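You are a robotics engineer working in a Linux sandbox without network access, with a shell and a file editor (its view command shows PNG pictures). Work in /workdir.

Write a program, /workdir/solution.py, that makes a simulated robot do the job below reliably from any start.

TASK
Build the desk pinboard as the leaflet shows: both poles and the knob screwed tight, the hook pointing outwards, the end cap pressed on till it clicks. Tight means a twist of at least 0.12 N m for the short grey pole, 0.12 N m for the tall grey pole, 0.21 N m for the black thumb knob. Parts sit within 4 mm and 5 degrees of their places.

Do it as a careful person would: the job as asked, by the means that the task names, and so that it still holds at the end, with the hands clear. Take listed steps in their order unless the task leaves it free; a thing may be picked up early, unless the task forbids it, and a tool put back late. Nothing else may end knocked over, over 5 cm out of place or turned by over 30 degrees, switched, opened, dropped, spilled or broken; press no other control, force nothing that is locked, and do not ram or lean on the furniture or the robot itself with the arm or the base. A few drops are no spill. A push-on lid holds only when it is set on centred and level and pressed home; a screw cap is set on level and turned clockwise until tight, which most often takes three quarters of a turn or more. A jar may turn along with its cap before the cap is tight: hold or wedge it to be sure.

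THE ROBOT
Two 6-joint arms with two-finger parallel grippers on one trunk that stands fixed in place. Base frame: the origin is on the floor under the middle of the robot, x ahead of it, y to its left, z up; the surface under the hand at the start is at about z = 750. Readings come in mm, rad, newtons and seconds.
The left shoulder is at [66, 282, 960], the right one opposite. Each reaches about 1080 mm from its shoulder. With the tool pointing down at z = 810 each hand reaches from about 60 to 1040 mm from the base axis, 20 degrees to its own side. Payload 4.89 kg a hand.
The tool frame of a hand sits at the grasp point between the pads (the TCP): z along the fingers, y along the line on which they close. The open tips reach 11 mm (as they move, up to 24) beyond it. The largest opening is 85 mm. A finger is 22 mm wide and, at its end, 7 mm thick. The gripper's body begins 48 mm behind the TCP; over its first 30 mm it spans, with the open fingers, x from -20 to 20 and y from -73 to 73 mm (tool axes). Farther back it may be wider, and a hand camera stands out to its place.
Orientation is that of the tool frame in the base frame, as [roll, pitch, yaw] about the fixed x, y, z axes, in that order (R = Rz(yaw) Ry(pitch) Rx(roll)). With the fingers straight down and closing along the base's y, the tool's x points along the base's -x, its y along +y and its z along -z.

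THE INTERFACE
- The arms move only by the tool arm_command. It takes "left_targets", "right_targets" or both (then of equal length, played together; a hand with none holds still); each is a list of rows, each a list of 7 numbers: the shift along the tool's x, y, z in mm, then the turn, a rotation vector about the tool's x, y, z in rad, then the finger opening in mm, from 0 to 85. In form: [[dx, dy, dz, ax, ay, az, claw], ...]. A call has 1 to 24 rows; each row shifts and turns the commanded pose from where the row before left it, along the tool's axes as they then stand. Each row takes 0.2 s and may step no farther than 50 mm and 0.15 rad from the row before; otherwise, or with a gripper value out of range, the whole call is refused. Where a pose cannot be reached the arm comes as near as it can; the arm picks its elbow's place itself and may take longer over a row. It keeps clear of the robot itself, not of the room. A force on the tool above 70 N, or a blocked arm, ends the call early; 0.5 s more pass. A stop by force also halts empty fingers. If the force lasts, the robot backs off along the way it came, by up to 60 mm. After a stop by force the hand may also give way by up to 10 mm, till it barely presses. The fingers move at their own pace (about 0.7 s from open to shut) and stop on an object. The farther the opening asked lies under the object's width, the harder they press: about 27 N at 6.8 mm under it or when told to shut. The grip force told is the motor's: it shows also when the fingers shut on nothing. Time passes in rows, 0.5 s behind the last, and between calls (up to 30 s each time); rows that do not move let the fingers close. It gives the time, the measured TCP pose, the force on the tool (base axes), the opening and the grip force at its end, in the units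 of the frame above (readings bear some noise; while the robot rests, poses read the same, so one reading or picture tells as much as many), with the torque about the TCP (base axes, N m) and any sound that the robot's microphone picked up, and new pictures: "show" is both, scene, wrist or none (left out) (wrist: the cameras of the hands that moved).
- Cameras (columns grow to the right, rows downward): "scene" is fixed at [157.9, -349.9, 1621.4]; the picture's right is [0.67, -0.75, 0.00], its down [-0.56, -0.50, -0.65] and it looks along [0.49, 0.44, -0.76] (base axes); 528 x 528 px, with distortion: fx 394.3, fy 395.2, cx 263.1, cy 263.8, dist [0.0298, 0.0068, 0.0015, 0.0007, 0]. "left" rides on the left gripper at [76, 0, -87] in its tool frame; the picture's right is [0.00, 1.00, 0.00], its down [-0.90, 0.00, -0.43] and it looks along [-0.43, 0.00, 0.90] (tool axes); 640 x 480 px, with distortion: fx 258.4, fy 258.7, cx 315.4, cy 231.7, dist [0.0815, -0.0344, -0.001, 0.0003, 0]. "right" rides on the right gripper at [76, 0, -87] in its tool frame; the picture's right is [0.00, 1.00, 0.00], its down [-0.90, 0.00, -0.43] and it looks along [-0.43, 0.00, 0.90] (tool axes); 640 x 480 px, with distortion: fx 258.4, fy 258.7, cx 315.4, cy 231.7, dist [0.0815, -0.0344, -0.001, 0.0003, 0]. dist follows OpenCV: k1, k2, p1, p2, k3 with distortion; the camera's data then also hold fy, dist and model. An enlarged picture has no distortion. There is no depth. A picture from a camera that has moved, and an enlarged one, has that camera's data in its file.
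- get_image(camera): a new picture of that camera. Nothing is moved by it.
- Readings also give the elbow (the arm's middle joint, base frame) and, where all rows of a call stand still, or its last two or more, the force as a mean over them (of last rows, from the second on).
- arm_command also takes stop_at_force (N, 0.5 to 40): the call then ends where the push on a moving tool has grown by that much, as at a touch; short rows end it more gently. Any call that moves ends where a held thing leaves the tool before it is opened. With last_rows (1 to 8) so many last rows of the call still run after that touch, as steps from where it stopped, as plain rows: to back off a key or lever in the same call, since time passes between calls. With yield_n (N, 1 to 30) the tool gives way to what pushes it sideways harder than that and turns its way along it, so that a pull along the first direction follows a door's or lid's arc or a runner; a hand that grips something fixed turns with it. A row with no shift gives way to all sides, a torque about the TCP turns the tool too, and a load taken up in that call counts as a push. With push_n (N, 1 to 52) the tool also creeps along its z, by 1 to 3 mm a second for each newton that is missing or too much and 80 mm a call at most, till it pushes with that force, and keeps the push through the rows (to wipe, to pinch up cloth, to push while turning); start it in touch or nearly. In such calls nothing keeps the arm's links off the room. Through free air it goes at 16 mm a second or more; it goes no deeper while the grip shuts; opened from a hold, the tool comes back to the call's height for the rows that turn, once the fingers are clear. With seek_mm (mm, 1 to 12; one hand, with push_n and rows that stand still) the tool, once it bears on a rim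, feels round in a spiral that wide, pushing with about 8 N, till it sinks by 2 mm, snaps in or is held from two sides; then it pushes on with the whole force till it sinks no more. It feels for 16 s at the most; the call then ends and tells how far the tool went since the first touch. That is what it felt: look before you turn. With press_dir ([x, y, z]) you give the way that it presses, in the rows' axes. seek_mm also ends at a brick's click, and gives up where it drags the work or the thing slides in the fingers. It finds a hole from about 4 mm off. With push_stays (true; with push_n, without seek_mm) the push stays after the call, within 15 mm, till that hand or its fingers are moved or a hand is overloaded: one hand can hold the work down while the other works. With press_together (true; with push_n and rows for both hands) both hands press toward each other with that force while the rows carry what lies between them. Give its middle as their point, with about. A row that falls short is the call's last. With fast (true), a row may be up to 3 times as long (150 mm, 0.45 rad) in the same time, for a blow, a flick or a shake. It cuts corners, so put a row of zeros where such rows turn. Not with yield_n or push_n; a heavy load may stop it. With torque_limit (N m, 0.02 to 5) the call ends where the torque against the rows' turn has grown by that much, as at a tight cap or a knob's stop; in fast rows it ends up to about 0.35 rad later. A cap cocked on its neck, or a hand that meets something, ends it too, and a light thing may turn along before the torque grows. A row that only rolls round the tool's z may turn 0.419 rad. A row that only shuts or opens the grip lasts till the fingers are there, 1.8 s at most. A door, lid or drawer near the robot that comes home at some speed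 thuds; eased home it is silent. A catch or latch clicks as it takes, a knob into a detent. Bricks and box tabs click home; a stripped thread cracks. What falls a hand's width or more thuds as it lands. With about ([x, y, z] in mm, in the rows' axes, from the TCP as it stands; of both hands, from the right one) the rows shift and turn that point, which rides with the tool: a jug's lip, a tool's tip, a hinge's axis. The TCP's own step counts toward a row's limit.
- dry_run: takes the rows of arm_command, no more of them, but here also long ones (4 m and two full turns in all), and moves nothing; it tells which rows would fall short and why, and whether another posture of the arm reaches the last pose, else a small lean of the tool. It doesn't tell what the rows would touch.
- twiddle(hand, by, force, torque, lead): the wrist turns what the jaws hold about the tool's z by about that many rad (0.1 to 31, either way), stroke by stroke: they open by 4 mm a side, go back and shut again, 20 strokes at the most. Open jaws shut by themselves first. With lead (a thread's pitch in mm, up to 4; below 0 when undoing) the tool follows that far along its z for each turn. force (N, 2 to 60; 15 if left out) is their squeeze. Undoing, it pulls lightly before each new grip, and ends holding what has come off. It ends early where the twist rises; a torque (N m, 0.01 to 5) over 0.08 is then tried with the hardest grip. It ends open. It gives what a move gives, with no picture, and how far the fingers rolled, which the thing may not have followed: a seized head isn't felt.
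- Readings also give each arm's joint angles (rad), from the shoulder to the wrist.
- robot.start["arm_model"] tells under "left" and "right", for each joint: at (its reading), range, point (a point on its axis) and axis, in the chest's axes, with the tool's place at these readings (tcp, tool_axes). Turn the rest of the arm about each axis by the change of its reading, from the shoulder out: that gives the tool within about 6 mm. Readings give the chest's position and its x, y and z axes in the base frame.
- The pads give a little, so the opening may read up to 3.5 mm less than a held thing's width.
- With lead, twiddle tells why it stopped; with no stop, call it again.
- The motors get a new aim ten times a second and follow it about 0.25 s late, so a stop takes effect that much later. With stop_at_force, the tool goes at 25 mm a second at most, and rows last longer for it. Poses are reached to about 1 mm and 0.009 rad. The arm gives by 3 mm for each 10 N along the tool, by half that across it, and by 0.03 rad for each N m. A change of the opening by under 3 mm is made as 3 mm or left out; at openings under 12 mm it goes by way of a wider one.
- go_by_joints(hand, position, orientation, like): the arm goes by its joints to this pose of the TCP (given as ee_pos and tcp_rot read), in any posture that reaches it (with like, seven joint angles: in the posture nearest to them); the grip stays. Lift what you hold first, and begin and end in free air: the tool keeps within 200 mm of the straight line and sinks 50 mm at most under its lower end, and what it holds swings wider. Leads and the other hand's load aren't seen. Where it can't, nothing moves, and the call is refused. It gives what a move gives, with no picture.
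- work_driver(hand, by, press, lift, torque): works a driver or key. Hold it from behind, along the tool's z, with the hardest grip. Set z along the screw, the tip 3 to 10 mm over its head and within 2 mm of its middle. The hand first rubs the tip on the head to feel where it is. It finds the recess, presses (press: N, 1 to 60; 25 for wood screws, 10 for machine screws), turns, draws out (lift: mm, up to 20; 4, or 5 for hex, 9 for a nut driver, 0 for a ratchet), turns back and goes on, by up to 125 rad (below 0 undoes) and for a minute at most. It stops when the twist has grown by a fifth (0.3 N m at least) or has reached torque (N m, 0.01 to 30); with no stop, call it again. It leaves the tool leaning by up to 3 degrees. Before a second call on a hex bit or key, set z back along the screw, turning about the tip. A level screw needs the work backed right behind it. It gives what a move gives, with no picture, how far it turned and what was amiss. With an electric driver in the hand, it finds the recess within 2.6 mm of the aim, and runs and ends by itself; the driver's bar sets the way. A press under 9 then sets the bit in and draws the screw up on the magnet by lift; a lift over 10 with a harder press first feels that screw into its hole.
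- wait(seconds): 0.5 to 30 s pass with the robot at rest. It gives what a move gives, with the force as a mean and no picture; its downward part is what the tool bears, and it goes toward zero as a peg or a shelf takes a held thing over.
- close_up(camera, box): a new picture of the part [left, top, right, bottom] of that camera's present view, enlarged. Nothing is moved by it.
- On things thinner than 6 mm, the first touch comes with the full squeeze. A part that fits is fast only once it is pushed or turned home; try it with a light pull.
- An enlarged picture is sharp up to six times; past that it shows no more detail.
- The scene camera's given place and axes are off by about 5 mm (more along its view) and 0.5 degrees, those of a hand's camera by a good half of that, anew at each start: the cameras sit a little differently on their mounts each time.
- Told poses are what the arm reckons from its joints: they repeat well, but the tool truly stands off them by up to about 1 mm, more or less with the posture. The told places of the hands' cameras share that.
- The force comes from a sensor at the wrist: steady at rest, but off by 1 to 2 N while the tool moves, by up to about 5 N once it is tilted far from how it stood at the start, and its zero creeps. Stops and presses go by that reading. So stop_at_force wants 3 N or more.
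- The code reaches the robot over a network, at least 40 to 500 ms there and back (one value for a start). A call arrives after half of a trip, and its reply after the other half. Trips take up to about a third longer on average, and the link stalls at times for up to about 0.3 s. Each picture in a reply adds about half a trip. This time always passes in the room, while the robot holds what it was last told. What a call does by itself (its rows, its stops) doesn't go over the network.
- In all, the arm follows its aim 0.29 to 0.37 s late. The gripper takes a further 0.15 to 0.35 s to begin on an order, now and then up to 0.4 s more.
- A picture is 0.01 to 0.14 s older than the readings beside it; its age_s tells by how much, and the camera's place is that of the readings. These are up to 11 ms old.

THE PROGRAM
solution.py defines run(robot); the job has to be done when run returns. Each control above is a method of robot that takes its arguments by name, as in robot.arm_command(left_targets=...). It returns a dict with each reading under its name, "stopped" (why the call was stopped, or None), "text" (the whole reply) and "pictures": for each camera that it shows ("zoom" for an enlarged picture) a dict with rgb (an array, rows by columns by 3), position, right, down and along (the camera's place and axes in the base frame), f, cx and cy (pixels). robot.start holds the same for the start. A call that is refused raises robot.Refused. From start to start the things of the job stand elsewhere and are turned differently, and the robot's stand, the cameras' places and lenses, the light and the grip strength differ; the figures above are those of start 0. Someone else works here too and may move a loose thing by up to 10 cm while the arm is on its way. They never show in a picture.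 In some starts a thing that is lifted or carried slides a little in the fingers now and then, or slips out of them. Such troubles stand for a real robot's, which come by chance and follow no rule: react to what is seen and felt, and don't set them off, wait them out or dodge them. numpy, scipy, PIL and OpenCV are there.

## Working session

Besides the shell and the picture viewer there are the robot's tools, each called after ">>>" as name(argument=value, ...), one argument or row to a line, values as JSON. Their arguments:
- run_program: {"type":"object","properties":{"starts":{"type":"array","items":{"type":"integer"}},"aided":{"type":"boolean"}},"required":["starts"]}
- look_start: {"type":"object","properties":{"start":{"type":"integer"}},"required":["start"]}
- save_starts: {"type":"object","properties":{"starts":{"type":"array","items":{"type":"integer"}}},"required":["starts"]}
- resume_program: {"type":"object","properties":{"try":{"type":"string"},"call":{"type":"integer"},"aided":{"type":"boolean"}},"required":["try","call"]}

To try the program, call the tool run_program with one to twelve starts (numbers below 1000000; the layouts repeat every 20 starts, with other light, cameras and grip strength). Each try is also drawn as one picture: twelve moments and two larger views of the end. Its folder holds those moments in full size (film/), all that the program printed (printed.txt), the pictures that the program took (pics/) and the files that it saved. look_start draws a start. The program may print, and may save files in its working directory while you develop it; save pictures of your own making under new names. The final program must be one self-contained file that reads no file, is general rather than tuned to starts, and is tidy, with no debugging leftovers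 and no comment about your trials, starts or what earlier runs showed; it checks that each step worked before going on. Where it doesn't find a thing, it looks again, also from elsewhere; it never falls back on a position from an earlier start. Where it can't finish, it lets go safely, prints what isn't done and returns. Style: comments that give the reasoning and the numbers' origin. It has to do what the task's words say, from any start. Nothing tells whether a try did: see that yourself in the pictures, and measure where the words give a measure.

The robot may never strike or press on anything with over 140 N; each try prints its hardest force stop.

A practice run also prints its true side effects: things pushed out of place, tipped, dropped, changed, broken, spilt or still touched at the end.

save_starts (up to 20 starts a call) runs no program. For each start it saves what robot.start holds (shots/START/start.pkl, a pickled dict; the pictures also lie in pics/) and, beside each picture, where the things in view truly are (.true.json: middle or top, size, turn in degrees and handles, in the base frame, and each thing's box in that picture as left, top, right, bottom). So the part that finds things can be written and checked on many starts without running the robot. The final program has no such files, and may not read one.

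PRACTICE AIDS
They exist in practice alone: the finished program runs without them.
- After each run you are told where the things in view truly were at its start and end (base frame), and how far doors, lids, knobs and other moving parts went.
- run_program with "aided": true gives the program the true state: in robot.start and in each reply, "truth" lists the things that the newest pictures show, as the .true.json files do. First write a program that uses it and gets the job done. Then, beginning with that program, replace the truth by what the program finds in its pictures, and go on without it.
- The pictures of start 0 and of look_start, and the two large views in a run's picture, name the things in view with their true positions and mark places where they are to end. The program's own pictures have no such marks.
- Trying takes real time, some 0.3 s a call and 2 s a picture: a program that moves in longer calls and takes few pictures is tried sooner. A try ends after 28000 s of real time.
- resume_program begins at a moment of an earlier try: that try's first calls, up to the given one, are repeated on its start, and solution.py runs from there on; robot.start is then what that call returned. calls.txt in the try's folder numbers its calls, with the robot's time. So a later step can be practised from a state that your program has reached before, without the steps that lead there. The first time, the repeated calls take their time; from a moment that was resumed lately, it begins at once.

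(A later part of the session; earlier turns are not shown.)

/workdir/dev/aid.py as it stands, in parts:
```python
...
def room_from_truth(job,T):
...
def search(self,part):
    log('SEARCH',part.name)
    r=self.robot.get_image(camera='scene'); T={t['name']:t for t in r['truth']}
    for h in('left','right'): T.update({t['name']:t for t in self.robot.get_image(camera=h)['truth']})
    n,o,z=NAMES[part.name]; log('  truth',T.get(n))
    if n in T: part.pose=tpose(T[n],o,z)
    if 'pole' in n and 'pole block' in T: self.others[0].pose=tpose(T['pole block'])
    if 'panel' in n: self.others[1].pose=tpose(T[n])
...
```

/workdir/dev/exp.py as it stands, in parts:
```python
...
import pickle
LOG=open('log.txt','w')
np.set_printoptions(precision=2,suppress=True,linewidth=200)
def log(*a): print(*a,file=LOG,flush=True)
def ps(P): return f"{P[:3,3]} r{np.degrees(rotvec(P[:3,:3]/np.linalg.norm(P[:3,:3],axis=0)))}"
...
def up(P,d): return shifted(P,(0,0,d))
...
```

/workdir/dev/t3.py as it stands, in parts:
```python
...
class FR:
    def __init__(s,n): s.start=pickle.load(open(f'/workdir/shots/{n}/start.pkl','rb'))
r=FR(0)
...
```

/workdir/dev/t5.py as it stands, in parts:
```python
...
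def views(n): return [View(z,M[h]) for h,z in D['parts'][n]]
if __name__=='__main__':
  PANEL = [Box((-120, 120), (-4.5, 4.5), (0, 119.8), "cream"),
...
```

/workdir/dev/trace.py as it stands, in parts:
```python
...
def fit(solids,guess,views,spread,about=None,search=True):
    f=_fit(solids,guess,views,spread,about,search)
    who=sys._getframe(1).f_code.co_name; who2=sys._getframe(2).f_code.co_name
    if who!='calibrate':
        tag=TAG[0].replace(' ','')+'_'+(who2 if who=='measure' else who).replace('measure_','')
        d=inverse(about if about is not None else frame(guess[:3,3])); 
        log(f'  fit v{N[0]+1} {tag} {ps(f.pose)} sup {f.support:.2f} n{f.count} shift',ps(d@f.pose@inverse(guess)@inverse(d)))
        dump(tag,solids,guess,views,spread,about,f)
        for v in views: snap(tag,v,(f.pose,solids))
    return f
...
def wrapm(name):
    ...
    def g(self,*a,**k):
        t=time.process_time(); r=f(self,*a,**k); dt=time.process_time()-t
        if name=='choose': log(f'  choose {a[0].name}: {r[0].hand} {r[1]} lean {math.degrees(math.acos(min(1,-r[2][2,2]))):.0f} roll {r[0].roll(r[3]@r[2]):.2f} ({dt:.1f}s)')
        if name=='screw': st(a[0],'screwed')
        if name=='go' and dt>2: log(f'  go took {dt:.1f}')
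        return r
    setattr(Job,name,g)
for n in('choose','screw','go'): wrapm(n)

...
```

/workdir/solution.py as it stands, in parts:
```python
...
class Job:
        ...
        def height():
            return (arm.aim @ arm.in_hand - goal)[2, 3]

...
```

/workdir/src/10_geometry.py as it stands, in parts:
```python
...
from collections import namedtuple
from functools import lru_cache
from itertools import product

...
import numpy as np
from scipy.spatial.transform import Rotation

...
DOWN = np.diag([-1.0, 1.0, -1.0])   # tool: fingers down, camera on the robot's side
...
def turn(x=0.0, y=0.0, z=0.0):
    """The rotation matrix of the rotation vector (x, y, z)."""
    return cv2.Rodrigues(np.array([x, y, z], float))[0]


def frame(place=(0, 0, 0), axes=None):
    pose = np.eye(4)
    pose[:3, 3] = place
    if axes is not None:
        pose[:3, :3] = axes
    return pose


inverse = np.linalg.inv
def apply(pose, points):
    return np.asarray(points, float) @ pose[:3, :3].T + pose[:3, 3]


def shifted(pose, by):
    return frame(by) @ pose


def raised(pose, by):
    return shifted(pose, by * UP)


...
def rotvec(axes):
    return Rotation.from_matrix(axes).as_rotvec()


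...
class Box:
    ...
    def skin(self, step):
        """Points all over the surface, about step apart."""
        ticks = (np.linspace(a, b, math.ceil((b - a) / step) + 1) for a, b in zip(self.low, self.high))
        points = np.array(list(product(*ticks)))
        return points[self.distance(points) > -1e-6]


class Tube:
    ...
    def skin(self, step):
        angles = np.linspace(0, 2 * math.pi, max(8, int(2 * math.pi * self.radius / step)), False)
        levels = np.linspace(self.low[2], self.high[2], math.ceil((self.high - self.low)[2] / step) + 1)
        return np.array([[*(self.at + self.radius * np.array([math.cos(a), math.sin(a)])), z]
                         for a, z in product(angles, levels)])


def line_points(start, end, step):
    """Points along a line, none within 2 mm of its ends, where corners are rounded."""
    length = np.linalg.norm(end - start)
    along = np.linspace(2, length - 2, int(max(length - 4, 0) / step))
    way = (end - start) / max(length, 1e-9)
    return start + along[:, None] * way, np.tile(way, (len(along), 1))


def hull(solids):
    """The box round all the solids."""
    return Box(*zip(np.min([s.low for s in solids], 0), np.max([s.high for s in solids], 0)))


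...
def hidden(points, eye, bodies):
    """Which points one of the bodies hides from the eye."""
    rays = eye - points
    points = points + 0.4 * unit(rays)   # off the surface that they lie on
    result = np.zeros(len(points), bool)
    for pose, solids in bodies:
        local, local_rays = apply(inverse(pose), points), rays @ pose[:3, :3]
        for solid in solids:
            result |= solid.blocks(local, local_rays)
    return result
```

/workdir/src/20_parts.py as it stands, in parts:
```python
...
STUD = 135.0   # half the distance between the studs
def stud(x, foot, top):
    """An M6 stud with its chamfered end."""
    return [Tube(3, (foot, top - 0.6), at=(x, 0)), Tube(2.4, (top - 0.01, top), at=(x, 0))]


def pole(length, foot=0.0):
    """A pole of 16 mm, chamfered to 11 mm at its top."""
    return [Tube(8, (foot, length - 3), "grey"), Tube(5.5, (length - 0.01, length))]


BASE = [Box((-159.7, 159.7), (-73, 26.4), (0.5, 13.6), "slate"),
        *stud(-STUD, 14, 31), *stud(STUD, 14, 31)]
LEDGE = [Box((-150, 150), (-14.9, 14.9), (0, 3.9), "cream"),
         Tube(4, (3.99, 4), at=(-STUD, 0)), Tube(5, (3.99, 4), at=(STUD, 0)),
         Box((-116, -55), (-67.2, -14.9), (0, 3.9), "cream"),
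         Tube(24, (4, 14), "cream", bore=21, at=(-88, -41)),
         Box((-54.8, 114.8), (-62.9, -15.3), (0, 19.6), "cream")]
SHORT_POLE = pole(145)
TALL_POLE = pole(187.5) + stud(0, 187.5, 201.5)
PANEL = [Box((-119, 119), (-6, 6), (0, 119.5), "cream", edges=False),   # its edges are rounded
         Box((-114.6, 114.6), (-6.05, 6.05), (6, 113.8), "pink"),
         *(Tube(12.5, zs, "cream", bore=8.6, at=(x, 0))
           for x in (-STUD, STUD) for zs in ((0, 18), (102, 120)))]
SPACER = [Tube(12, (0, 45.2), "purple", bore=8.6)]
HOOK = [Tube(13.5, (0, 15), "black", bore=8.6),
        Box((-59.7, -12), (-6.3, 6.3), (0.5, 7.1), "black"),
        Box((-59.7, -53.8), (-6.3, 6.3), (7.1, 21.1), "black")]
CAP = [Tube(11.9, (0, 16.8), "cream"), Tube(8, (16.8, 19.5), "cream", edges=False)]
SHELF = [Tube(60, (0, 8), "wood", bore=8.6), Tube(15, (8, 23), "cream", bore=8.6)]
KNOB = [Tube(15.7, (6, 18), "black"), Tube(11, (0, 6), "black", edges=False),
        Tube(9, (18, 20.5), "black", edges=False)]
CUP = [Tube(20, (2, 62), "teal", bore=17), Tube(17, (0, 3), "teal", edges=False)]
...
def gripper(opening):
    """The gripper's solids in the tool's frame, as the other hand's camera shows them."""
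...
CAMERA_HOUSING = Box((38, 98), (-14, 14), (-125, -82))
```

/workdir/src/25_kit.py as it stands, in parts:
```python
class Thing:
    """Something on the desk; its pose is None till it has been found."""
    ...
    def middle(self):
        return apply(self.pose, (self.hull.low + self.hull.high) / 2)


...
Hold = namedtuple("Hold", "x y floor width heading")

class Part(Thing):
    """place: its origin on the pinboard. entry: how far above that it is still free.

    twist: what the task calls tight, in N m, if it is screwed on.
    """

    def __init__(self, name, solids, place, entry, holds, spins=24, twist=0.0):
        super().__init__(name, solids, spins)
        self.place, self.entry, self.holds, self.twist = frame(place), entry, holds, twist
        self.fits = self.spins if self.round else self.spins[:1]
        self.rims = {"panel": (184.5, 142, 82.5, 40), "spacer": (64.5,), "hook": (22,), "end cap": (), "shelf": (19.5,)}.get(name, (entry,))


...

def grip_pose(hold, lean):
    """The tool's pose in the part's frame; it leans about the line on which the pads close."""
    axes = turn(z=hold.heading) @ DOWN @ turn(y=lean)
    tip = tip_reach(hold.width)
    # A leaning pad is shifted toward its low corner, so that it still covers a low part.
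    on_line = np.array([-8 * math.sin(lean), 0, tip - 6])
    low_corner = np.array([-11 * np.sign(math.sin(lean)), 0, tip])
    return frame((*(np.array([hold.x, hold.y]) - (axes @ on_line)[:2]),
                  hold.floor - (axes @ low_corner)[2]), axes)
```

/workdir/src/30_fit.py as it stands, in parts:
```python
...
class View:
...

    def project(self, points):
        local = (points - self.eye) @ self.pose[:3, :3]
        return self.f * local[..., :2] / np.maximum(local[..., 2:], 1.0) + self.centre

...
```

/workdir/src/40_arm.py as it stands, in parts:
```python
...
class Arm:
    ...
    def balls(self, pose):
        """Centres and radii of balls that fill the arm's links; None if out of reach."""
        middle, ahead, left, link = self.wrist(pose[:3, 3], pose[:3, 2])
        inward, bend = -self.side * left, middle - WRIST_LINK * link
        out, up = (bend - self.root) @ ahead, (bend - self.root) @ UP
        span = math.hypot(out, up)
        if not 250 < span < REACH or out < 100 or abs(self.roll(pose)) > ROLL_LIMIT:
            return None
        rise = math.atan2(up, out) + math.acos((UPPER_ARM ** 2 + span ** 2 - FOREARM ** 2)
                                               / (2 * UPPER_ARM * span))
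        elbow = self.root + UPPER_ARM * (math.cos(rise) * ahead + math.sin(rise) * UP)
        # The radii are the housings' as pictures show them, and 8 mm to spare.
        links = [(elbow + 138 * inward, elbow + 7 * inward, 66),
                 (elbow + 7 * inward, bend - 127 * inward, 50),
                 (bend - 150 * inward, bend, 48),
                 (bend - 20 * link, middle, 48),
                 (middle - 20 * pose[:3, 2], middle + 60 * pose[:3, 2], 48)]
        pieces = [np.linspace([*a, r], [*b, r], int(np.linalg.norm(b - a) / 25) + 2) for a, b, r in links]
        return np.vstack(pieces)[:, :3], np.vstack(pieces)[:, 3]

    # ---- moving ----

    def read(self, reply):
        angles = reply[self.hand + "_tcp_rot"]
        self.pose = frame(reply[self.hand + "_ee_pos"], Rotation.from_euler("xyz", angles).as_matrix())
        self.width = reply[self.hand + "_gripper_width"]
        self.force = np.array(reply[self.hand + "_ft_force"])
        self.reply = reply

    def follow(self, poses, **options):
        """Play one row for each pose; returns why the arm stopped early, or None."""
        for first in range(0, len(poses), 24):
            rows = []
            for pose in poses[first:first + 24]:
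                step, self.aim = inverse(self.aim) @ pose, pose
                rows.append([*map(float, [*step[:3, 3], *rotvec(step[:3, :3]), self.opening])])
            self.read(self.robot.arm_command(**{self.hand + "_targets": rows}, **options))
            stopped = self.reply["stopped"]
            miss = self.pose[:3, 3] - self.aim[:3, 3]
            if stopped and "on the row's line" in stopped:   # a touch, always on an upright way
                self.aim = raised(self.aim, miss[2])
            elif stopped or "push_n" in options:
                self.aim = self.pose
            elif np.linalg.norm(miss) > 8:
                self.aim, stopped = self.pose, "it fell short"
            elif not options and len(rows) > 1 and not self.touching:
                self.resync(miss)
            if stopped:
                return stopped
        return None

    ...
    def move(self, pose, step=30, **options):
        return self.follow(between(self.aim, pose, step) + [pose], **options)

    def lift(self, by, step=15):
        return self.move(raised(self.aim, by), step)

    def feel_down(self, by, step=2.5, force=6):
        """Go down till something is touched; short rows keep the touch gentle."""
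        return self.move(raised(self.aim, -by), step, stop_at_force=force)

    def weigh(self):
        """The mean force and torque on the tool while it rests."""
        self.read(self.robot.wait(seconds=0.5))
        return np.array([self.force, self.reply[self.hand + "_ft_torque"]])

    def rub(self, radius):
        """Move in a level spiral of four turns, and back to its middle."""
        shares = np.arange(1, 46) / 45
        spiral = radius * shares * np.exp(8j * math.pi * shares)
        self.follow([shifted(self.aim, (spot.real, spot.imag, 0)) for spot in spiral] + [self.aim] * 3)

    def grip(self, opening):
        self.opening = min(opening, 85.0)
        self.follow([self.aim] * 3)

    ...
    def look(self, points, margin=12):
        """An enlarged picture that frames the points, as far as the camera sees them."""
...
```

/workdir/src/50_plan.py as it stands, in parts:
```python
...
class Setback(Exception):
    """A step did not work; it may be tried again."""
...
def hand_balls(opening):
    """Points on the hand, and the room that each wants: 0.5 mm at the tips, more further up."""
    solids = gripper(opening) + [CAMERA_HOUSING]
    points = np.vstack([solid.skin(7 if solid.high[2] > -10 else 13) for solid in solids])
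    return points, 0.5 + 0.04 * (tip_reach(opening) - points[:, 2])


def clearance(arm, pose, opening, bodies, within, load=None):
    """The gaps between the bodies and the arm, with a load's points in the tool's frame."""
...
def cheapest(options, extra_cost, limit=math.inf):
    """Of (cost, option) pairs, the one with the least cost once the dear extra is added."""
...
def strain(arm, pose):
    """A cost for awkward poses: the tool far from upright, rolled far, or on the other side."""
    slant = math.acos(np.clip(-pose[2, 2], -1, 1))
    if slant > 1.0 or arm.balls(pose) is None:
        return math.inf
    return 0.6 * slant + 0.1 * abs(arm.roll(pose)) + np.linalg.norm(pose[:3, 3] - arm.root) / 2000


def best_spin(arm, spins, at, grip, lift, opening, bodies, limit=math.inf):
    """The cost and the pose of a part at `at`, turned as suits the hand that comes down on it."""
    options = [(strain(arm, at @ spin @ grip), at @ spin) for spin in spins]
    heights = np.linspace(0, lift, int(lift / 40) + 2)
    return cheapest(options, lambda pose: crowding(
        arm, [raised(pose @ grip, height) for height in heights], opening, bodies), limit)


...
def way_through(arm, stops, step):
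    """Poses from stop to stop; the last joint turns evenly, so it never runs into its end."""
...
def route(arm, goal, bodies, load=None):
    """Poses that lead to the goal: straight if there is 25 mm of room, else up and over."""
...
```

```bash
cd /workdir
python3 - <<'EOF'
p='src/10_geometry.py'; s=open(p).read()
s=s.replace('''def line_points(start, end, step):''','''class Balls:
    """A chain of balls, for an arm's links."""

    def __init__(self, centres, radii):
        self.centres, self.radii = centres, radii
        self.low, self.high = (centres - radii[:, None]).min(0), (centres + radii[:, None]).max(0)

    def distance(self, points):
        return (cdist(points, self.centres) - self.radii).min(1)

    def blocks(self, points, rays):
        to_centres = self.centres - points[:, None]
        shares = np.clip(np.einsum("ijk,ik->ij", to_centres, rays) / (rays ** 2).sum(1)[:, None], 0, 1)
        return (np.linalg.norm(to_centres - shares[..., None] * rays[:, None], axis=2) < self.radii).any(1)


def line_points(start, end, step):''')
s=s.replace("from scipy.spatial.transform","from scipy.spatial.distance import cdist\nfrom scipy.spatial.transform")
s=s.replace("from itertools import product","from itertools import combinations, product")
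open(p,'w').write(s)

p='src/25_kit.py'; s=open(p).read()
a=s.index('class Part('); b=s.index('def grip_pose')
s=s[:a]+'''# A hole of a part: where it lies in the part, and how high over its place the part is when
# this hole meets the end of its pole or stud.
Gate = namedtuple("Gate", "point height")


class Part(Thing):
    """place: its origin on the pinboard. twist: what the task calls tight, in N m."""

    def __init__(self, name, solids, place, gates, holds, spins=24, twist=0.0):
        super().__init__(name, solids, spins)
        self.place, self.holds, self.twist = frame(place), holds, twist
        self.gates = gates if isinstance(gates, list) else [Gate((0, 0, 0), gates)]
        self.fits = self.spins if self.round else self.spins[:1]


def kit():
    """The parts in the leaflet's order."""
    half, quarter = math.pi, math.pi / 2
    hook_holds = [Hold(0, 0, 2.5, 27, side + off) for side in (0, half) for off in (0, -0.35, 0.35)]
    hook_holds += [Hold(-23.1, 0, 2.5, 73.2, side) for side in (quarter, -quarter)]
    rings = [Gate((STUD, 0, 0), 187.5), Gate((-STUD, 0, 0), 145),
             Gate((STUD, 0, 102), 85.5), Gate((-STUD, 0, 102), 43)]
    return [
        Part("ledge", LEDGE, (0, 0, 14), [Gate((-STUD, 0, 0), 17)],
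             [Hold(0, -39, 6, 48, 0), Hold(30, -39, 6, 48, half)], 1),
        Part("short pole", SHORT_POLE, (-STUD, 0, 18), 13, [Hold(0, 0, 115, 16, 0)], twist=0.12),
        Part("tall pole", TALL_POLE, (STUD, 0, 18), 13, [Hold(0, 0, 158, 16, 0)], twist=0.12),
        # The panel pivots easily between the pads. Held nearer to its first ring than it is
        # high, it does not jam like a drawer when that ring rubs on the pole.
        Part("panel", PANEL, (0, 0, 18), rings, [Hold(50, 0, 88, 12, side) for side in (0, half)], 2),
        Part("spacer", SPACER, (STUD, 0, 138), 67.5, [Hold(0, 0, 20, 24, 0)]),
        Part("hook", HOOK, (-STUD, 0, 138), 25, hook_holds, 1),
        Part("end cap", CAP, (-STUD, 0, 153), 10, [Hold(0, 0, 3, 24, 0)]),
        Part("shelf", SHELF, (STUD, 0, 183), 22.5, [Hold(0, 0, 10, 30, 0)]),
        Part("knob", KNOB, (STUD, 0, 206), 13.5, [Hold(0, 0, 4, 31, 0)], twist=0.21),
        Part("cup", CUP, (-88, -41, 18), 10, [Hold(0, 0, 34, 40, 0)]),
    ]


'''+s[b:]
open(p,'w').write(s)

p='src/40_arm.py'; s=open(p).read()
a=s.index('    def rub('); b=s.index('    def grip(')
s=s[:a]+s[b:]
s=s.replace('''        return np.vstack(pieces)[:, :3], np.vstack(pieces)[:, 3]
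''','''        return np.vstack(pieces)[:, :3], np.vstack(pieces)[:, 3]

    def bodies(self, pose):
        """The arm with its tool at this pose, as the other arm has to mind it."""
        links = self.balls(pose)
        return ([(pose, gripper(self.width) + [CAMERA_HOUSING])]
                + ([(np.eye(4), [Balls(*links)])] if links else []))

    def facing(self, point, bearing, dip, distance):
        """The tool's pose from which the camera sees the point 8 degrees off the fingers' way,
        in the middle of the field that they leave free."""
        eye = point - distance * (turn(z=bearing) @ turn(y=dip))[:, 0]
        axes = turn(z=bearing) @ turn(y=dip + 0.14 - math.pi / 2) @ DOWN
        return frame(eye - axes @ self.camera[:3, 3], axes)
''')
s=s.replace("elif not options and len(rows) > 1 and not self.touching:","elif not options and not self.touching:")
open(p,'w').write(s)
EOF
cat > src/60_job.py <<'EOF'

# ======================================================================================
# The job
# ======================================================================================

HOVER = 55.0   # lifts a pole out of its block, and brings the finger tips over any part
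SIGHT = 25.0   # a part waits so high over a rim: clear of the stud, and with the rim in view
# The holes have 0.6 to 1 mm of play. Where two tries at the measured place fail, the
# next ones go round it.
PECKS = [(0, 0)] * 2 + [(radius * math.cos(2.4 * k), radius * math.sin(2.4 * k))
                        for k, radius in enumerate(np.linspace(0.6, 1.6, 10))]
LEANS = np.radians([0, 10, -10, 20, -20, 30, -30, 40, -40, 50, -50])


class Job:
    def __init__(self, robot):
        self.robot = robot
        self.arms = [Arm(robot, "left"), Arm(robot, "right")]
        self.base, self.parts = Thing("base", BASE), kit()
        self.others, self.walls = [], []
        self.built = []   # the parts that are on the pinboard

    # ---- the room as an arm has to mind it ----

    def bodies(self, *without):
        for arm in self.arms:
            if arm.part:
                arm.part.pose = arm.pose @ arm.in_hand
        return [thing.body for thing in [self.base] + self.parts + self.others
                if thing.pose is not None and thing not in without]

    def obstacles(self, arm, *without):
        other = self.other(arm)
        return self.bodies(arm.part, *without) + self.walls + other.bodies(other.aim)

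    def other(self, arm):
        return self.arms[arm is self.arms[0]]

    def home(self, arm):
        """Where an arm waits: high, short of the desk, with its camera on the desk's middle."""
        return frame((400, 370 * arm.side, 1200), turn(z=-0.85 * arm.side) @ turn(y=-0.45) @ DOWN)

    def load(self, arm):
        return None if arm.part is None else apply(arm.in_hand, skin(arm.part.solids, 12))

    def park(self, arm):
        self.go(arm, self.home(arm))

    def travel(self, arm, goal, opening=None):
        self.park(self.other(arm))
        if opening is not None and opening < arm.opening:
            arm.grip(opening)
        self.go(arm, goal)
        if opening is not None and opening > arm.opening:
            arm.grip(opening)

    def go(self, arm, goal):
        if np.linalg.norm((goal - arm.aim)[:3] * [50, 50, 50, 1]) < 3:
            return
        stops = route(arm, goal, self.obstacles(arm), self.load(arm))
        stopped = arm.follow(way_through(arm, stops, 25 if arm.part else 40) + [goal])
        if stopped:
            raise Setback(f"the {arm.hand} arm stopped on its way: {stopped}")

    # ---- looking ----

    def view(self, arm, points):
        view = arm.look(points)
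        view.screens += self.other(arm).bodies(self.other(arm).pose)
        return view

    def fit(self, solids, guess, views, subjects, spread, about=None):
        """Fit the subjects' solids to views in which all other things may hide something."""
        return fit(solids, guess, [view.behind(self.bodies(*subjects)) for view in views], spread, about)

    def measure(self, arm, thing, guess, spread):
        view = self.view(arm, apply(guess, thing.hull.skin(40)))
        return self.fit(thing.solids, guess, [view], [thing], spread)

    def measure_loose(self, arm, part):
        """Look whether a loose part is still where it was, and exactly where."""
        lean = 0.03 if part.solids in (SHORT_POLE, TALL_POLE, PANEL) else 0
        found = self.measure(arm, part, part.pose, (6, 6, 1, lean, lean, 0 if part.round else 0.04))
        if found.support < 0.55:
            return False
        part.pose = found.pose
        return True

    def move_board(self, pose):
        change = pose @ inverse(self.base.pose)
        for thing in [self.base] + self.built:
            thing.pose = change @ thing.pose

    def lookouts(self, arm, points, subjects, keep_clear=()):
        """Two poses from which this arm's camera sees the points well, from different sides."""
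        other = self.other(arm)
        screens = self.bodies(*subjects) + other.bodies(other.aim)
        bodies = self.obstacles(arm) + list(keep_clear)
        options = []
        for bearing, dip, distance in product(np.radians(range(-135, 136, 15)), (0.55, 0.8, 1.1), (260, 340)):
            pose = arm.facing(points.mean(0), bearing, dip, distance)
            cost = 0.3 * strain(arm, pose) + 0.5 * dip + distance / 600
            if cost < math.inf and clearance(arm, pose, arm.opening, bodies, 40.0).min() >= 35:
                blind = hidden(points, (pose @ arm.camera)[:3, 3], screens).mean()
                options.append((cost + 4 * blind, bearing, pose))
        if len(options) < 2:
            raise Setback("there is no room to look")
        pair = min(combinations(options, 2), key=lambda pair: (
            pair[0][0] + pair[1][0] + 2 * math.cos(pair[0][1] - pair[1][1]) ** 2))
        return [pose for _, _, pose in pair]

    def see_board(self, arm, rim):
        """Views of the board and of a rim on it, shifted so that the board is where it is known to be."""
        poles = [part for part in self.built if part.solids in (SHORT_POLE, TALL_POLE)]
        solids = BASE + [Tube(s.radius, (s.low[2] + 18, s.high[2] + 18), at=part.place[:2, 3])
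                         for part in poles for s in part.solids]
        views = [self.view(arm, points) for points in
                 (apply(self.base.pose, hull(solids).skin(40)), rim + Box(*[(-35, 35)] * 3).skin(70))]
        found = self.fit(solids, self.base.pose, views, [self.base] + poles,
                         (4, 4, 3, 0.004, 0.004, 0.012), frame(rim))
        if found.support < 0.45:
            raise Setback("the base is not where it was")
        return views[1], self.base.pose @ inverse(found.pose)

    def sight(self, arm, rim, lookouts):
        """Measure the held part against the rim that it is to go over, with the other hand's camera.

        Both are seen in the same pictures, so the errors of arms and cameras cancel.
        """
        part, witness, views = arm.part, self.other(arm), []
        if arm.width < 5:
            raise Setback(f"the {part.name} has slipped out of the fingers")
        guess = arm.pose @ arm.in_hand
        for pose in sorted(lookouts, key=lambda pose: np.linalg.norm(pose - witness.aim)):
            self.go(witness, pose)
            close, correction = self.see_board(witness, rim)
            for view in (close, self.view(witness, apply(guess, part.hull.skin(40)))):
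                view.pose = correction @ view.pose
                views.append(view)
        squash = np.diag([1, arm.width / 12 if part.name == "panel" else 1, 1, 1])
        found = self.fit(part.solids, guess @ squash, views, [part],
                         (4, 3, 4, 0.015, 0.04, 0 if part.round else 0.02), arm.pose)
        if found.support < 0.45:
            raise Setback(f"the {part.name} is not seen in the fingers")
        arm.in_hand = inverse(arm.pose) @ found.pose @ inverse(squash)

    # ---- taking a part ----

    def goal(self, part):
        return self.base.pose @ part.place

    def choose(self, part):
        """The arm, the hold, the grip and the part's turn that suit both ends of its way."""
        chosen = {}

        def cost(option):
            arm, hold, lean = option
            grip, bodies = grip_pose(hold, lean), self.obstacles(arm, part)
            points = apply(grip, hand_balls(round(hold.width) + 4)[0])
            if min(solid.distance(points).min() for solid in part.solids) < 0.5:
                return math.inf
            take, start = best_spin(arm, part.spins, part.pose, grip, HOVER, wide(hold), bodies)
            if start is None:
                return math.inf
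            put, _ = best_spin(arm, part.fits, self.goal(part), grip, part.gates[0].height + SIGHT,
                               hold.width + 12, bodies)
            chosen[option] = arm, hold, grip, start
            return take + put

        options = [(abs(lean) * (3 if part.twist else 1), (arm, hold, lean))
                   for arm, hold, lean in product(self.arms, part.holds, LEANS)]
        _, option = cheapest(options, cost)
        if option is None:
            raise Setback(f"no grip on the {part.name} is in reach and clear of the room")
        return chosen[option]

    def take(self, part):
        for _ in range(4):
            arm, hold, grip, part.pose = self.choose(part)
            planned = part.pose
            self.travel(arm, raised(planned @ grip, HOVER), wide(hold))
            if not self.measure_loose(arm, part):
                self.search(part)
            elif np.linalg.norm((part.pose - planned)[:3, 3]) < 6:
                break
        else:
            raise Setback(f"the {part.name} does not stay where it was seen")
        arm.move(raised(part.pose @ grip, HOVER - 10))
        if arm.feel_down(HOVER - 10, 5):
            arm.lift(HOVER)
            raise Setback(f"the fingers met something on their way to the {part.name}")
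        arm.grip(0)
        if abs(arm.width - hold.width) > 4:
            arm.grip(wide(hold))
            arm.lift(HOVER)
            raise Setback(f"the fingers did not close on the {part.name}")
        # Closing has drawn the part to the middle between the pads.
        arm.part, arm.in_hand = part, inverse(arm.pose) @ part.pose
        arm.in_hand[1, 3] = inverse(grip)[1, 3]
        arm.lift(HOVER, 12)
        if arm.width < 5:
            raise Setback(f"the {part.name} has slipped out of the fingers")
        return arm

    # ---- putting it on ----

    def put_on(self, arm):
        part, grip = arm.part, inverse(arm.in_hand)
        over = part.gates[0].height + SIGHT
        _, goal = best_spin(arm, part.fits, self.goal(part), grip, over, arm.width + 12, self.obstacles(arm))
        if goal is None:
            raise Setback(f"the {part.name} cannot be brought to its place as it is held")
        self.travel(arm, raised(goal @ grip, over))
        arm.touching = True
        for gate in part.gates:
            if arm.height(goal) > gate.height + SIGHT + 5:
                arm.feel_down(arm.height(goal) - gate.height - SIGHT)
            rim = apply(raised(goal, gate.height), gate.point)
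            points = rim + np.array(list(product((-9, 9), (-9, 9), (2, SIGHT))))
            lookouts = self.lookouts(self.other(arm), points, [part], arm.bodies(goal @ grip))
            for peck in PECKS:
                self.line_up(arm, shifted(goal, (*peck, 0)), gate, rim, lookouts)
                if self.pass_rim(arm, goal, gate.height):
                    break
                arm.lift(max(gate.height + 8 - arm.height(goal), 3), 3)
            else:
                raise Setback(f"the {part.name} does not find its way over the rim")
        arm.feel_down(arm.height(goal) + 2)
        arm.touching = False
        return goal

    def line_up(self, arm, goal, gate, rim, lookouts):
        """Bring the held part's hole over its rim, and the part square to its place.

        The arm rounds its turns to 0.009 rad, which is 1.7 mm at the tall pole's foot. So
        the last correction is a mere shift, taken from pictures made after the last turn.
        """
        for last in (False, False, True):
            self.sight(arm, rim, lookouts)
            seen = arm.pose @ arm.in_hand
            if last or np.linalg.norm(rotvec(seen[:3, :3].T @ goal[:3, :3])) < 0.009:
                break
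            arm.move(raised(goal, arm.height(goal)) @ inverse(arm.in_hand), 5)
        miss = apply(goal, gate.point) - apply(seen, gate.point)
        arm.move(frame(arm.pose[:3, 3] + miss * [1, 1, 0], arm.aim[:3, :3]), 5)

    def pass_rim(self, arm, goal, height):
        """Feel the way past a rim in small steps; False if the part lands on it."""
        free = arm.weigh()
        if arm.feel_down(arm.height(goal) - height):
            return False
        while arm.height(goal) > height - 5:
            arm.follow([raised(arm.aim, -1.5)])
            force, torque = arm.weigh() - free
            if force[2] > 3 or np.linalg.norm(torque[:2]) > 0.25:
                return False
        return True

    def let_go(self, arm):
        part = arm.part
        part.pose = arm.pose @ arm.in_hand
        arm.part = None
        self.built.append(part)
        arm.grip(arm.width + 12)

    def screw(self, arm, part):
        for _ in range(6):
            arm.read(self.robot.twiddle(hand=arm.hand, by=31, force=15, torque=1.6 * part.twist, lead=1))
            arm.aim, arm.opening = arm.pose, arm.width
            if arm.reply["stopped"]:
                break

    def press(self, arm, part):
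        top = apply(self.goal(part), (0, 0, 20))
        arm.lift(35)
        arm.grip(0)
        arm.move(frame(top + [0, 0, 12] - 24 * arm.aim[:3, 2], arm.aim[:3, :3]))
        arm.feel_down(14, 2)
        for push in (20, 35, 50):
            arm.follow([arm.aim] * 10, push_n=push, press_dir=[*map(float, -arm.aim[2, :3])])

    def fit_on(self, part):
        arm = self.take(part)
        goal = self.put_on(arm)
        self.let_go(arm) if not part.twist else None
        if part.twist:
            part.pose, arm.part = arm.pose @ arm.in_hand, None
            self.built.append(part)
            if arm.pose[2, 2] > -0.995:
                arm.grip(arm.width + 14)
                arm.lift(45)
                self.park(arm), self.park(self.other(arm))
                grip = grip_pose(part.holds[0], 0)
                _, (arm, at) = cheapest([(c, (a, p)) for a in self.arms for c, p in
                    [best_spin(a, part.spins, raised(goal, 3), grip, 50, 36, self.obstacles(a, part))]], lambda o: 0)
                self.travel(arm, raised(at @ grip, 50), 40)
                found = self.measure(arm, part, at, (3, 3, 3, 0.04, 0.04, 0))
                at = frame(found.pose[:3, 3], at[:3, :3])
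                arm.move(raised(at @ grip, 45))
                arm.feel_down(45, 5)
            self.screw(arm, part)
            arm.grip(arm.width + 6)
        if part.name == "end cap":
            self.press(arm, part)
        arm.lift(HOVER + (60 if part.name == "panel" else 0))
        arm.grip(max(arm.opening, 50))
        found = self.measure(arm, part, goal, (2, 2, 5, 0.01, 0.01, 0 if part.round else 0.05))
        part.pose = goal
        self.park(arm), self.park(self.other(arm))


def wide(hold):
    """The opening with which the fingers come down round a part."""
    return min(hold.width + 22, 85)
EOF
python3 - <<'EOF'
p='src/30_fit.py'; s=open(p).read()
s=s.replace('''    def project(self, points):''','''    def behind(self, bodies):
        """The same view, with these bodies in the way as well."""
        view = copy(self)
        view.screens = self.screens + bodies
        return view

    def project(self, points):''')
open(p,'w').write(s)
p='src/10_geometry.py'; s=open(p).read()
s=s.replace("from functools","from copy import copy\nfrom functools")
s=s.replace('''        for solid in solids:
            result |= solid.blocks(local, local_rays)''','''        if len(solids) == 1 or hull(solids).blocks(local, local_rays).any():
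            for solid in solids:
                result |= solid.blocks(local, local_rays)''')
open(p,'w').write(s)
p='src/40_arm.py'; s=open(p).read()
s=s.replace('''    def weigh(self):''','''    def height(self, goal):
        """How far the held part is aimed over this goal."""
        return (self.aim @ self.in_hand - goal)[2, 3]

    def weigh(self):''')
open(p,'w').write(s)
p='dev/trace.py'; s=open(p).read()
s=s[:s.index('_rub=')]
s=s.replace("who=sys._getframe(1).f_code.co_name; who2=sys._getframe(2).f_code.co_name","k=2 if sys._getframe(1).f_code.co_name=='fit' else 1; who=sys._getframe(k).f_code.co_name; who2=sys._getframe(k+1).f_code.co_name")
s=s.replace("if name=='go' and dt>2:","if name=='lookouts': log(f'  lookouts {a[0].hand} {[ (P@a[0].camera)[:3,3]-a[1].mean(0) for P in r]} ({dt:.1f}s)')\n        if name=='sight': log('  SIGHT rel',ps(inverse(self.base.pose@a[0].part.place)@a[0].pose@a[0].in_hand))\n        if name=='go' and dt>2:").replace("'screw','go')","'screw','go','lookouts','sight')")
open(p,'w').write(s)
p='dev/aid.py'; s=open(p).read()
import re
s=re.sub(r"    if round\(T\['pinboard base.*\n","",s)
open(p,'w').write(s)
EOF
cat > dev/t4.py <<'EOF'
from lib import *
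import time,json,glob
exec(open('exp.py').read().replace("open('log.txt','w')","sys.stdout")); exec(open('aid.py').read())
class FR:
    def __init__(s,n): s.start=pickle.load(open(f'/workdir/shots/{n}/start.pkl','rb'))
def truth(n):
    T={}
    for f in glob.glob(f'/workdir/shots/{n}/**/*.true.json',recursive=True):
        d=json.load(open(f)); d=d if isinstance(d,list) else d.get('things',d)
        T.update({t['name']:t for t in d})
    return T
if __name__=='__main__':
  for n in map(int,sys.argv[1:]):
    job=Job(FR(n)); room_from_truth(job,truth(n)); out=[]
    t=time.time()
    for part in job.parts:
        for a in job.arms: a.aim=a.pose=job.home(a); a.part=None
        try:
            arm,hold,grip,start=job.choose(part)
            over=part.gates[0].height+SIGHT
            c2,g=best_spin(arm,part.fits,job.goal(part),grip,over,hold.width+12,job.obstacles(arm,part))
            o=f"{part.name[:5]} {arm.hand[0]}{math.degrees(math.acos(min(1,-grip[2,2]))):.0f}"
            arm.part,arm.in_hand,arm.width=part,inverse(grip),hold.width; w=job.other(arm)
            for gate in part.gates:
                arm.aim=arm.pose=raised(g@grip,gate.height+SIGHT); rim=apply(raised(g,gate.height),gate.point)
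                points = rim + np.array(list(product((-9, 9), (-9, 9), (2, SIGHT))))
                L=job.lookouts(w,points,[part],arm.bodies(g@grip))
                for P in L:
                    route(w,P,job.obstacles(w)); w.aim=P
                E=[(P@w.camera)[:3,3] for P in L]; b=[math.degrees(math.atan2(*(rim-e)[1::-1])) for e in E]
                bl=max(hidden(points,e,job.bodies(part)+arm.bodies(arm.aim)).mean() for e in E)
                o+=f" {abs(b[0]-b[1]):.0f}"+(f"!{bl:.1f}" if bl>.2 else '')
            out.append(o)
        except Setback as e: out.append(part.name+' FAIL '+str(e)[:20])
        for a in job.arms: a.part=None
        part.pose=job.goal(part); job.built.append(part)
    print(n,' | '.join(out),f'{time.time()-t:.0f}s',flush=True)
EOF
cd dev; (python3 t4.py 0 2 4 6 8 10 12 14 16 18 > /tmp/a & python3 t4.py 1 3 5 7 9 11 13 15 17 19 > /tmp/b; wait); cat /tmp/a /tmp/b
```

```text
0 ledge FAIL there is no room to  | short r0 90 | tall  r0 90 | panel FAIL there is no room to  | space r0 45 | hook l0 75!0.4 | end c r0 105!0.2 | shelf l0 90 | knob r0 75!0.2 | cup l30 75 20s
2 ledge FAIL there is no room to  | short r0 75 | tall  r0 90 | panel FAIL there is no room to  | space r10 90 | hook l0 90!0.2 | end c l0 75!0.2 | shelf l0 90 | knob r0 90 | cup l20 60 17s
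4 ledge FAIL there is no room to  | short l10 60 | tall  r0 90 | panel FAIL there is no room to  | space r0 75 | hook l10 30!0.2 | end c l0 15 | shelf l0 90 | knob r0 90!0.2 | cup l10 45 15s
6 ledge FAIL there is no room to  | short r10 45 | tall  r0 90 | panel FAIL there is no room to  | spacer FAIL no grip on the space | hook l0 45 | end c l0 75!0.2 | shelf l10 75 | knob r0 75!0.2 | cup l10 60 15s
8 ledge l0 90 | short r0 90 | tall  r0 75 | panel FAIL there is no room to  | space r0 90 | hook l0 60 | end c r0 90!0.2 | shelf l0 90 | knob FAIL the left arm has no  | cup l20 0 21s
10 ledge l0 90 | short r0 90 | tall  r0 60 | panel FAIL there is no room to  | space r0 15 | hook l0 90 | end c r0 90!0.2 | shelf l0 90 | knob r0 15!0.2 | cup l30 30 17s
12 ledge r0 90 | short r10 45 | tall  r0 90 | panel FAIL there is no room to  | spacer FAIL no grip on the space | hook l0 75!0.4 | end c l0 75!0.4 | shelf l0 90 | knob r0 75!0.2 | cup l10 45 15s
14 ledge r0 90 | short r0 90 | tall  r0 90 | panel FAIL there is no room to  | space r0 90 | hook l0 75!0.2 | end c r0 45!0.4 | shelf l0 105 | knob r0 90!0.2 | cup l20 45 18s
16 ledge FAIL there is no room to  | short l0 90 | tall  r0 75 | panel FAIL there is no room to  | space r0 75 | hook l30 45!0.2 | end c l20 15!0.2 | shelf l0 90 | knob r0 90!0.2 | cup l30 45 14s
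18 ledge FAIL there is no room to  | short l20 60 | tall  r0 90 | panel FAIL there is no room to  | space r0 75 | hook l0 75!0.2 | end c l0 75!0.2 | shelf l0 90 | knob r0 90!0.2 | cup l20 45 16s
1 ledge FAIL there is no room to  | short l0 90 | tall  r0 90 | panel FAIL there is no room to  | spacer FAIL no grip on the space | hook l10 75 | end c l0 75!0.2 | shelf l10 105 | knob r0 90!0.2 | cup l10 60 16s
3 ledge FAIL there is no room to  | short r0 90 | tall  r0 90 | panel FAIL there is no room to  | space r0 45 | hook l20 90!0.4 | end c r0 90!0.2 | shelf l10 90 | knob r0 75!0.2 | cup l10 60 18s
5 ledge FAIL there is no room to  | short r0 45 | tall  r0 90 | panel FAIL there is no room to  | space r0 90 | hook l0 90!0.2 | end c r0 15!0.2 | shelf l0 90 | knob r0 90 | cup l30 60 19s
7 ledge FAIL there is no room to  | short l0 90 | tall  r0 90 | panel FAIL there is no room to  | space r0 75 | hook l20 60!0.2 | end c l0 75!0.2 | shelf l10 75 | knob r0 75!0.2 | cup l30 60 15s
9 ledge FAIL there is no room to  | short r0 105 | tall  r0 90 | panel FAIL there is no room to  | space r0 90 | hook l0 75!0.4 | end c r0 15!0.2 | shelf l0 90 | knob r0 90!0.2 | cup l20 60 19s
11 ledge l0 90 | short r0 75 | tall  r0 90 | panel FAIL there is no room to  | space r0 90 | hook l0 90 | end c r0 90!0.2 | shelf l0 90 | knob r0 90!0.2 | cup l20 15 19s
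13 ledge FAIL there is no room to  | short l0 90 | tall  r0 90 | panel FAIL there is no room to  | space r0 75 | hook l30 90 | end c r10 30!0.4 | shelf l0 90 | knob r20 75!0.2 | cup l10 60 15s
15 ledge FAIL there is no room to  | short l0 75 | tall  r0 90 | panel FAIL there is no room to  | space r0 75 | hook l0 45 | end c l10 60!0.2 | shelf l0 90 | knob r0 90!0.2 | cup l10 45 16s
17 ledge FAIL there is no room to  | short r0 75 | tall  r0 90 | panel FAIL there is no room to  | space r0 45 | hook l10 60!0.4 | end c r0 45!0.4 | shelf l0 90 | knob r0 75!0.2 | cup l10 75 17s
19 ledge FAIL there is no room to  | short l0 90 | tall  r0 90 | panel FAIL there is no room to  | spacer FAIL no grip on the space | hook l0 75!0.2 | end c l0 90!0.2 | shelf l0 90 | knob r0 90!0.2 | cup l10 60 15s
```

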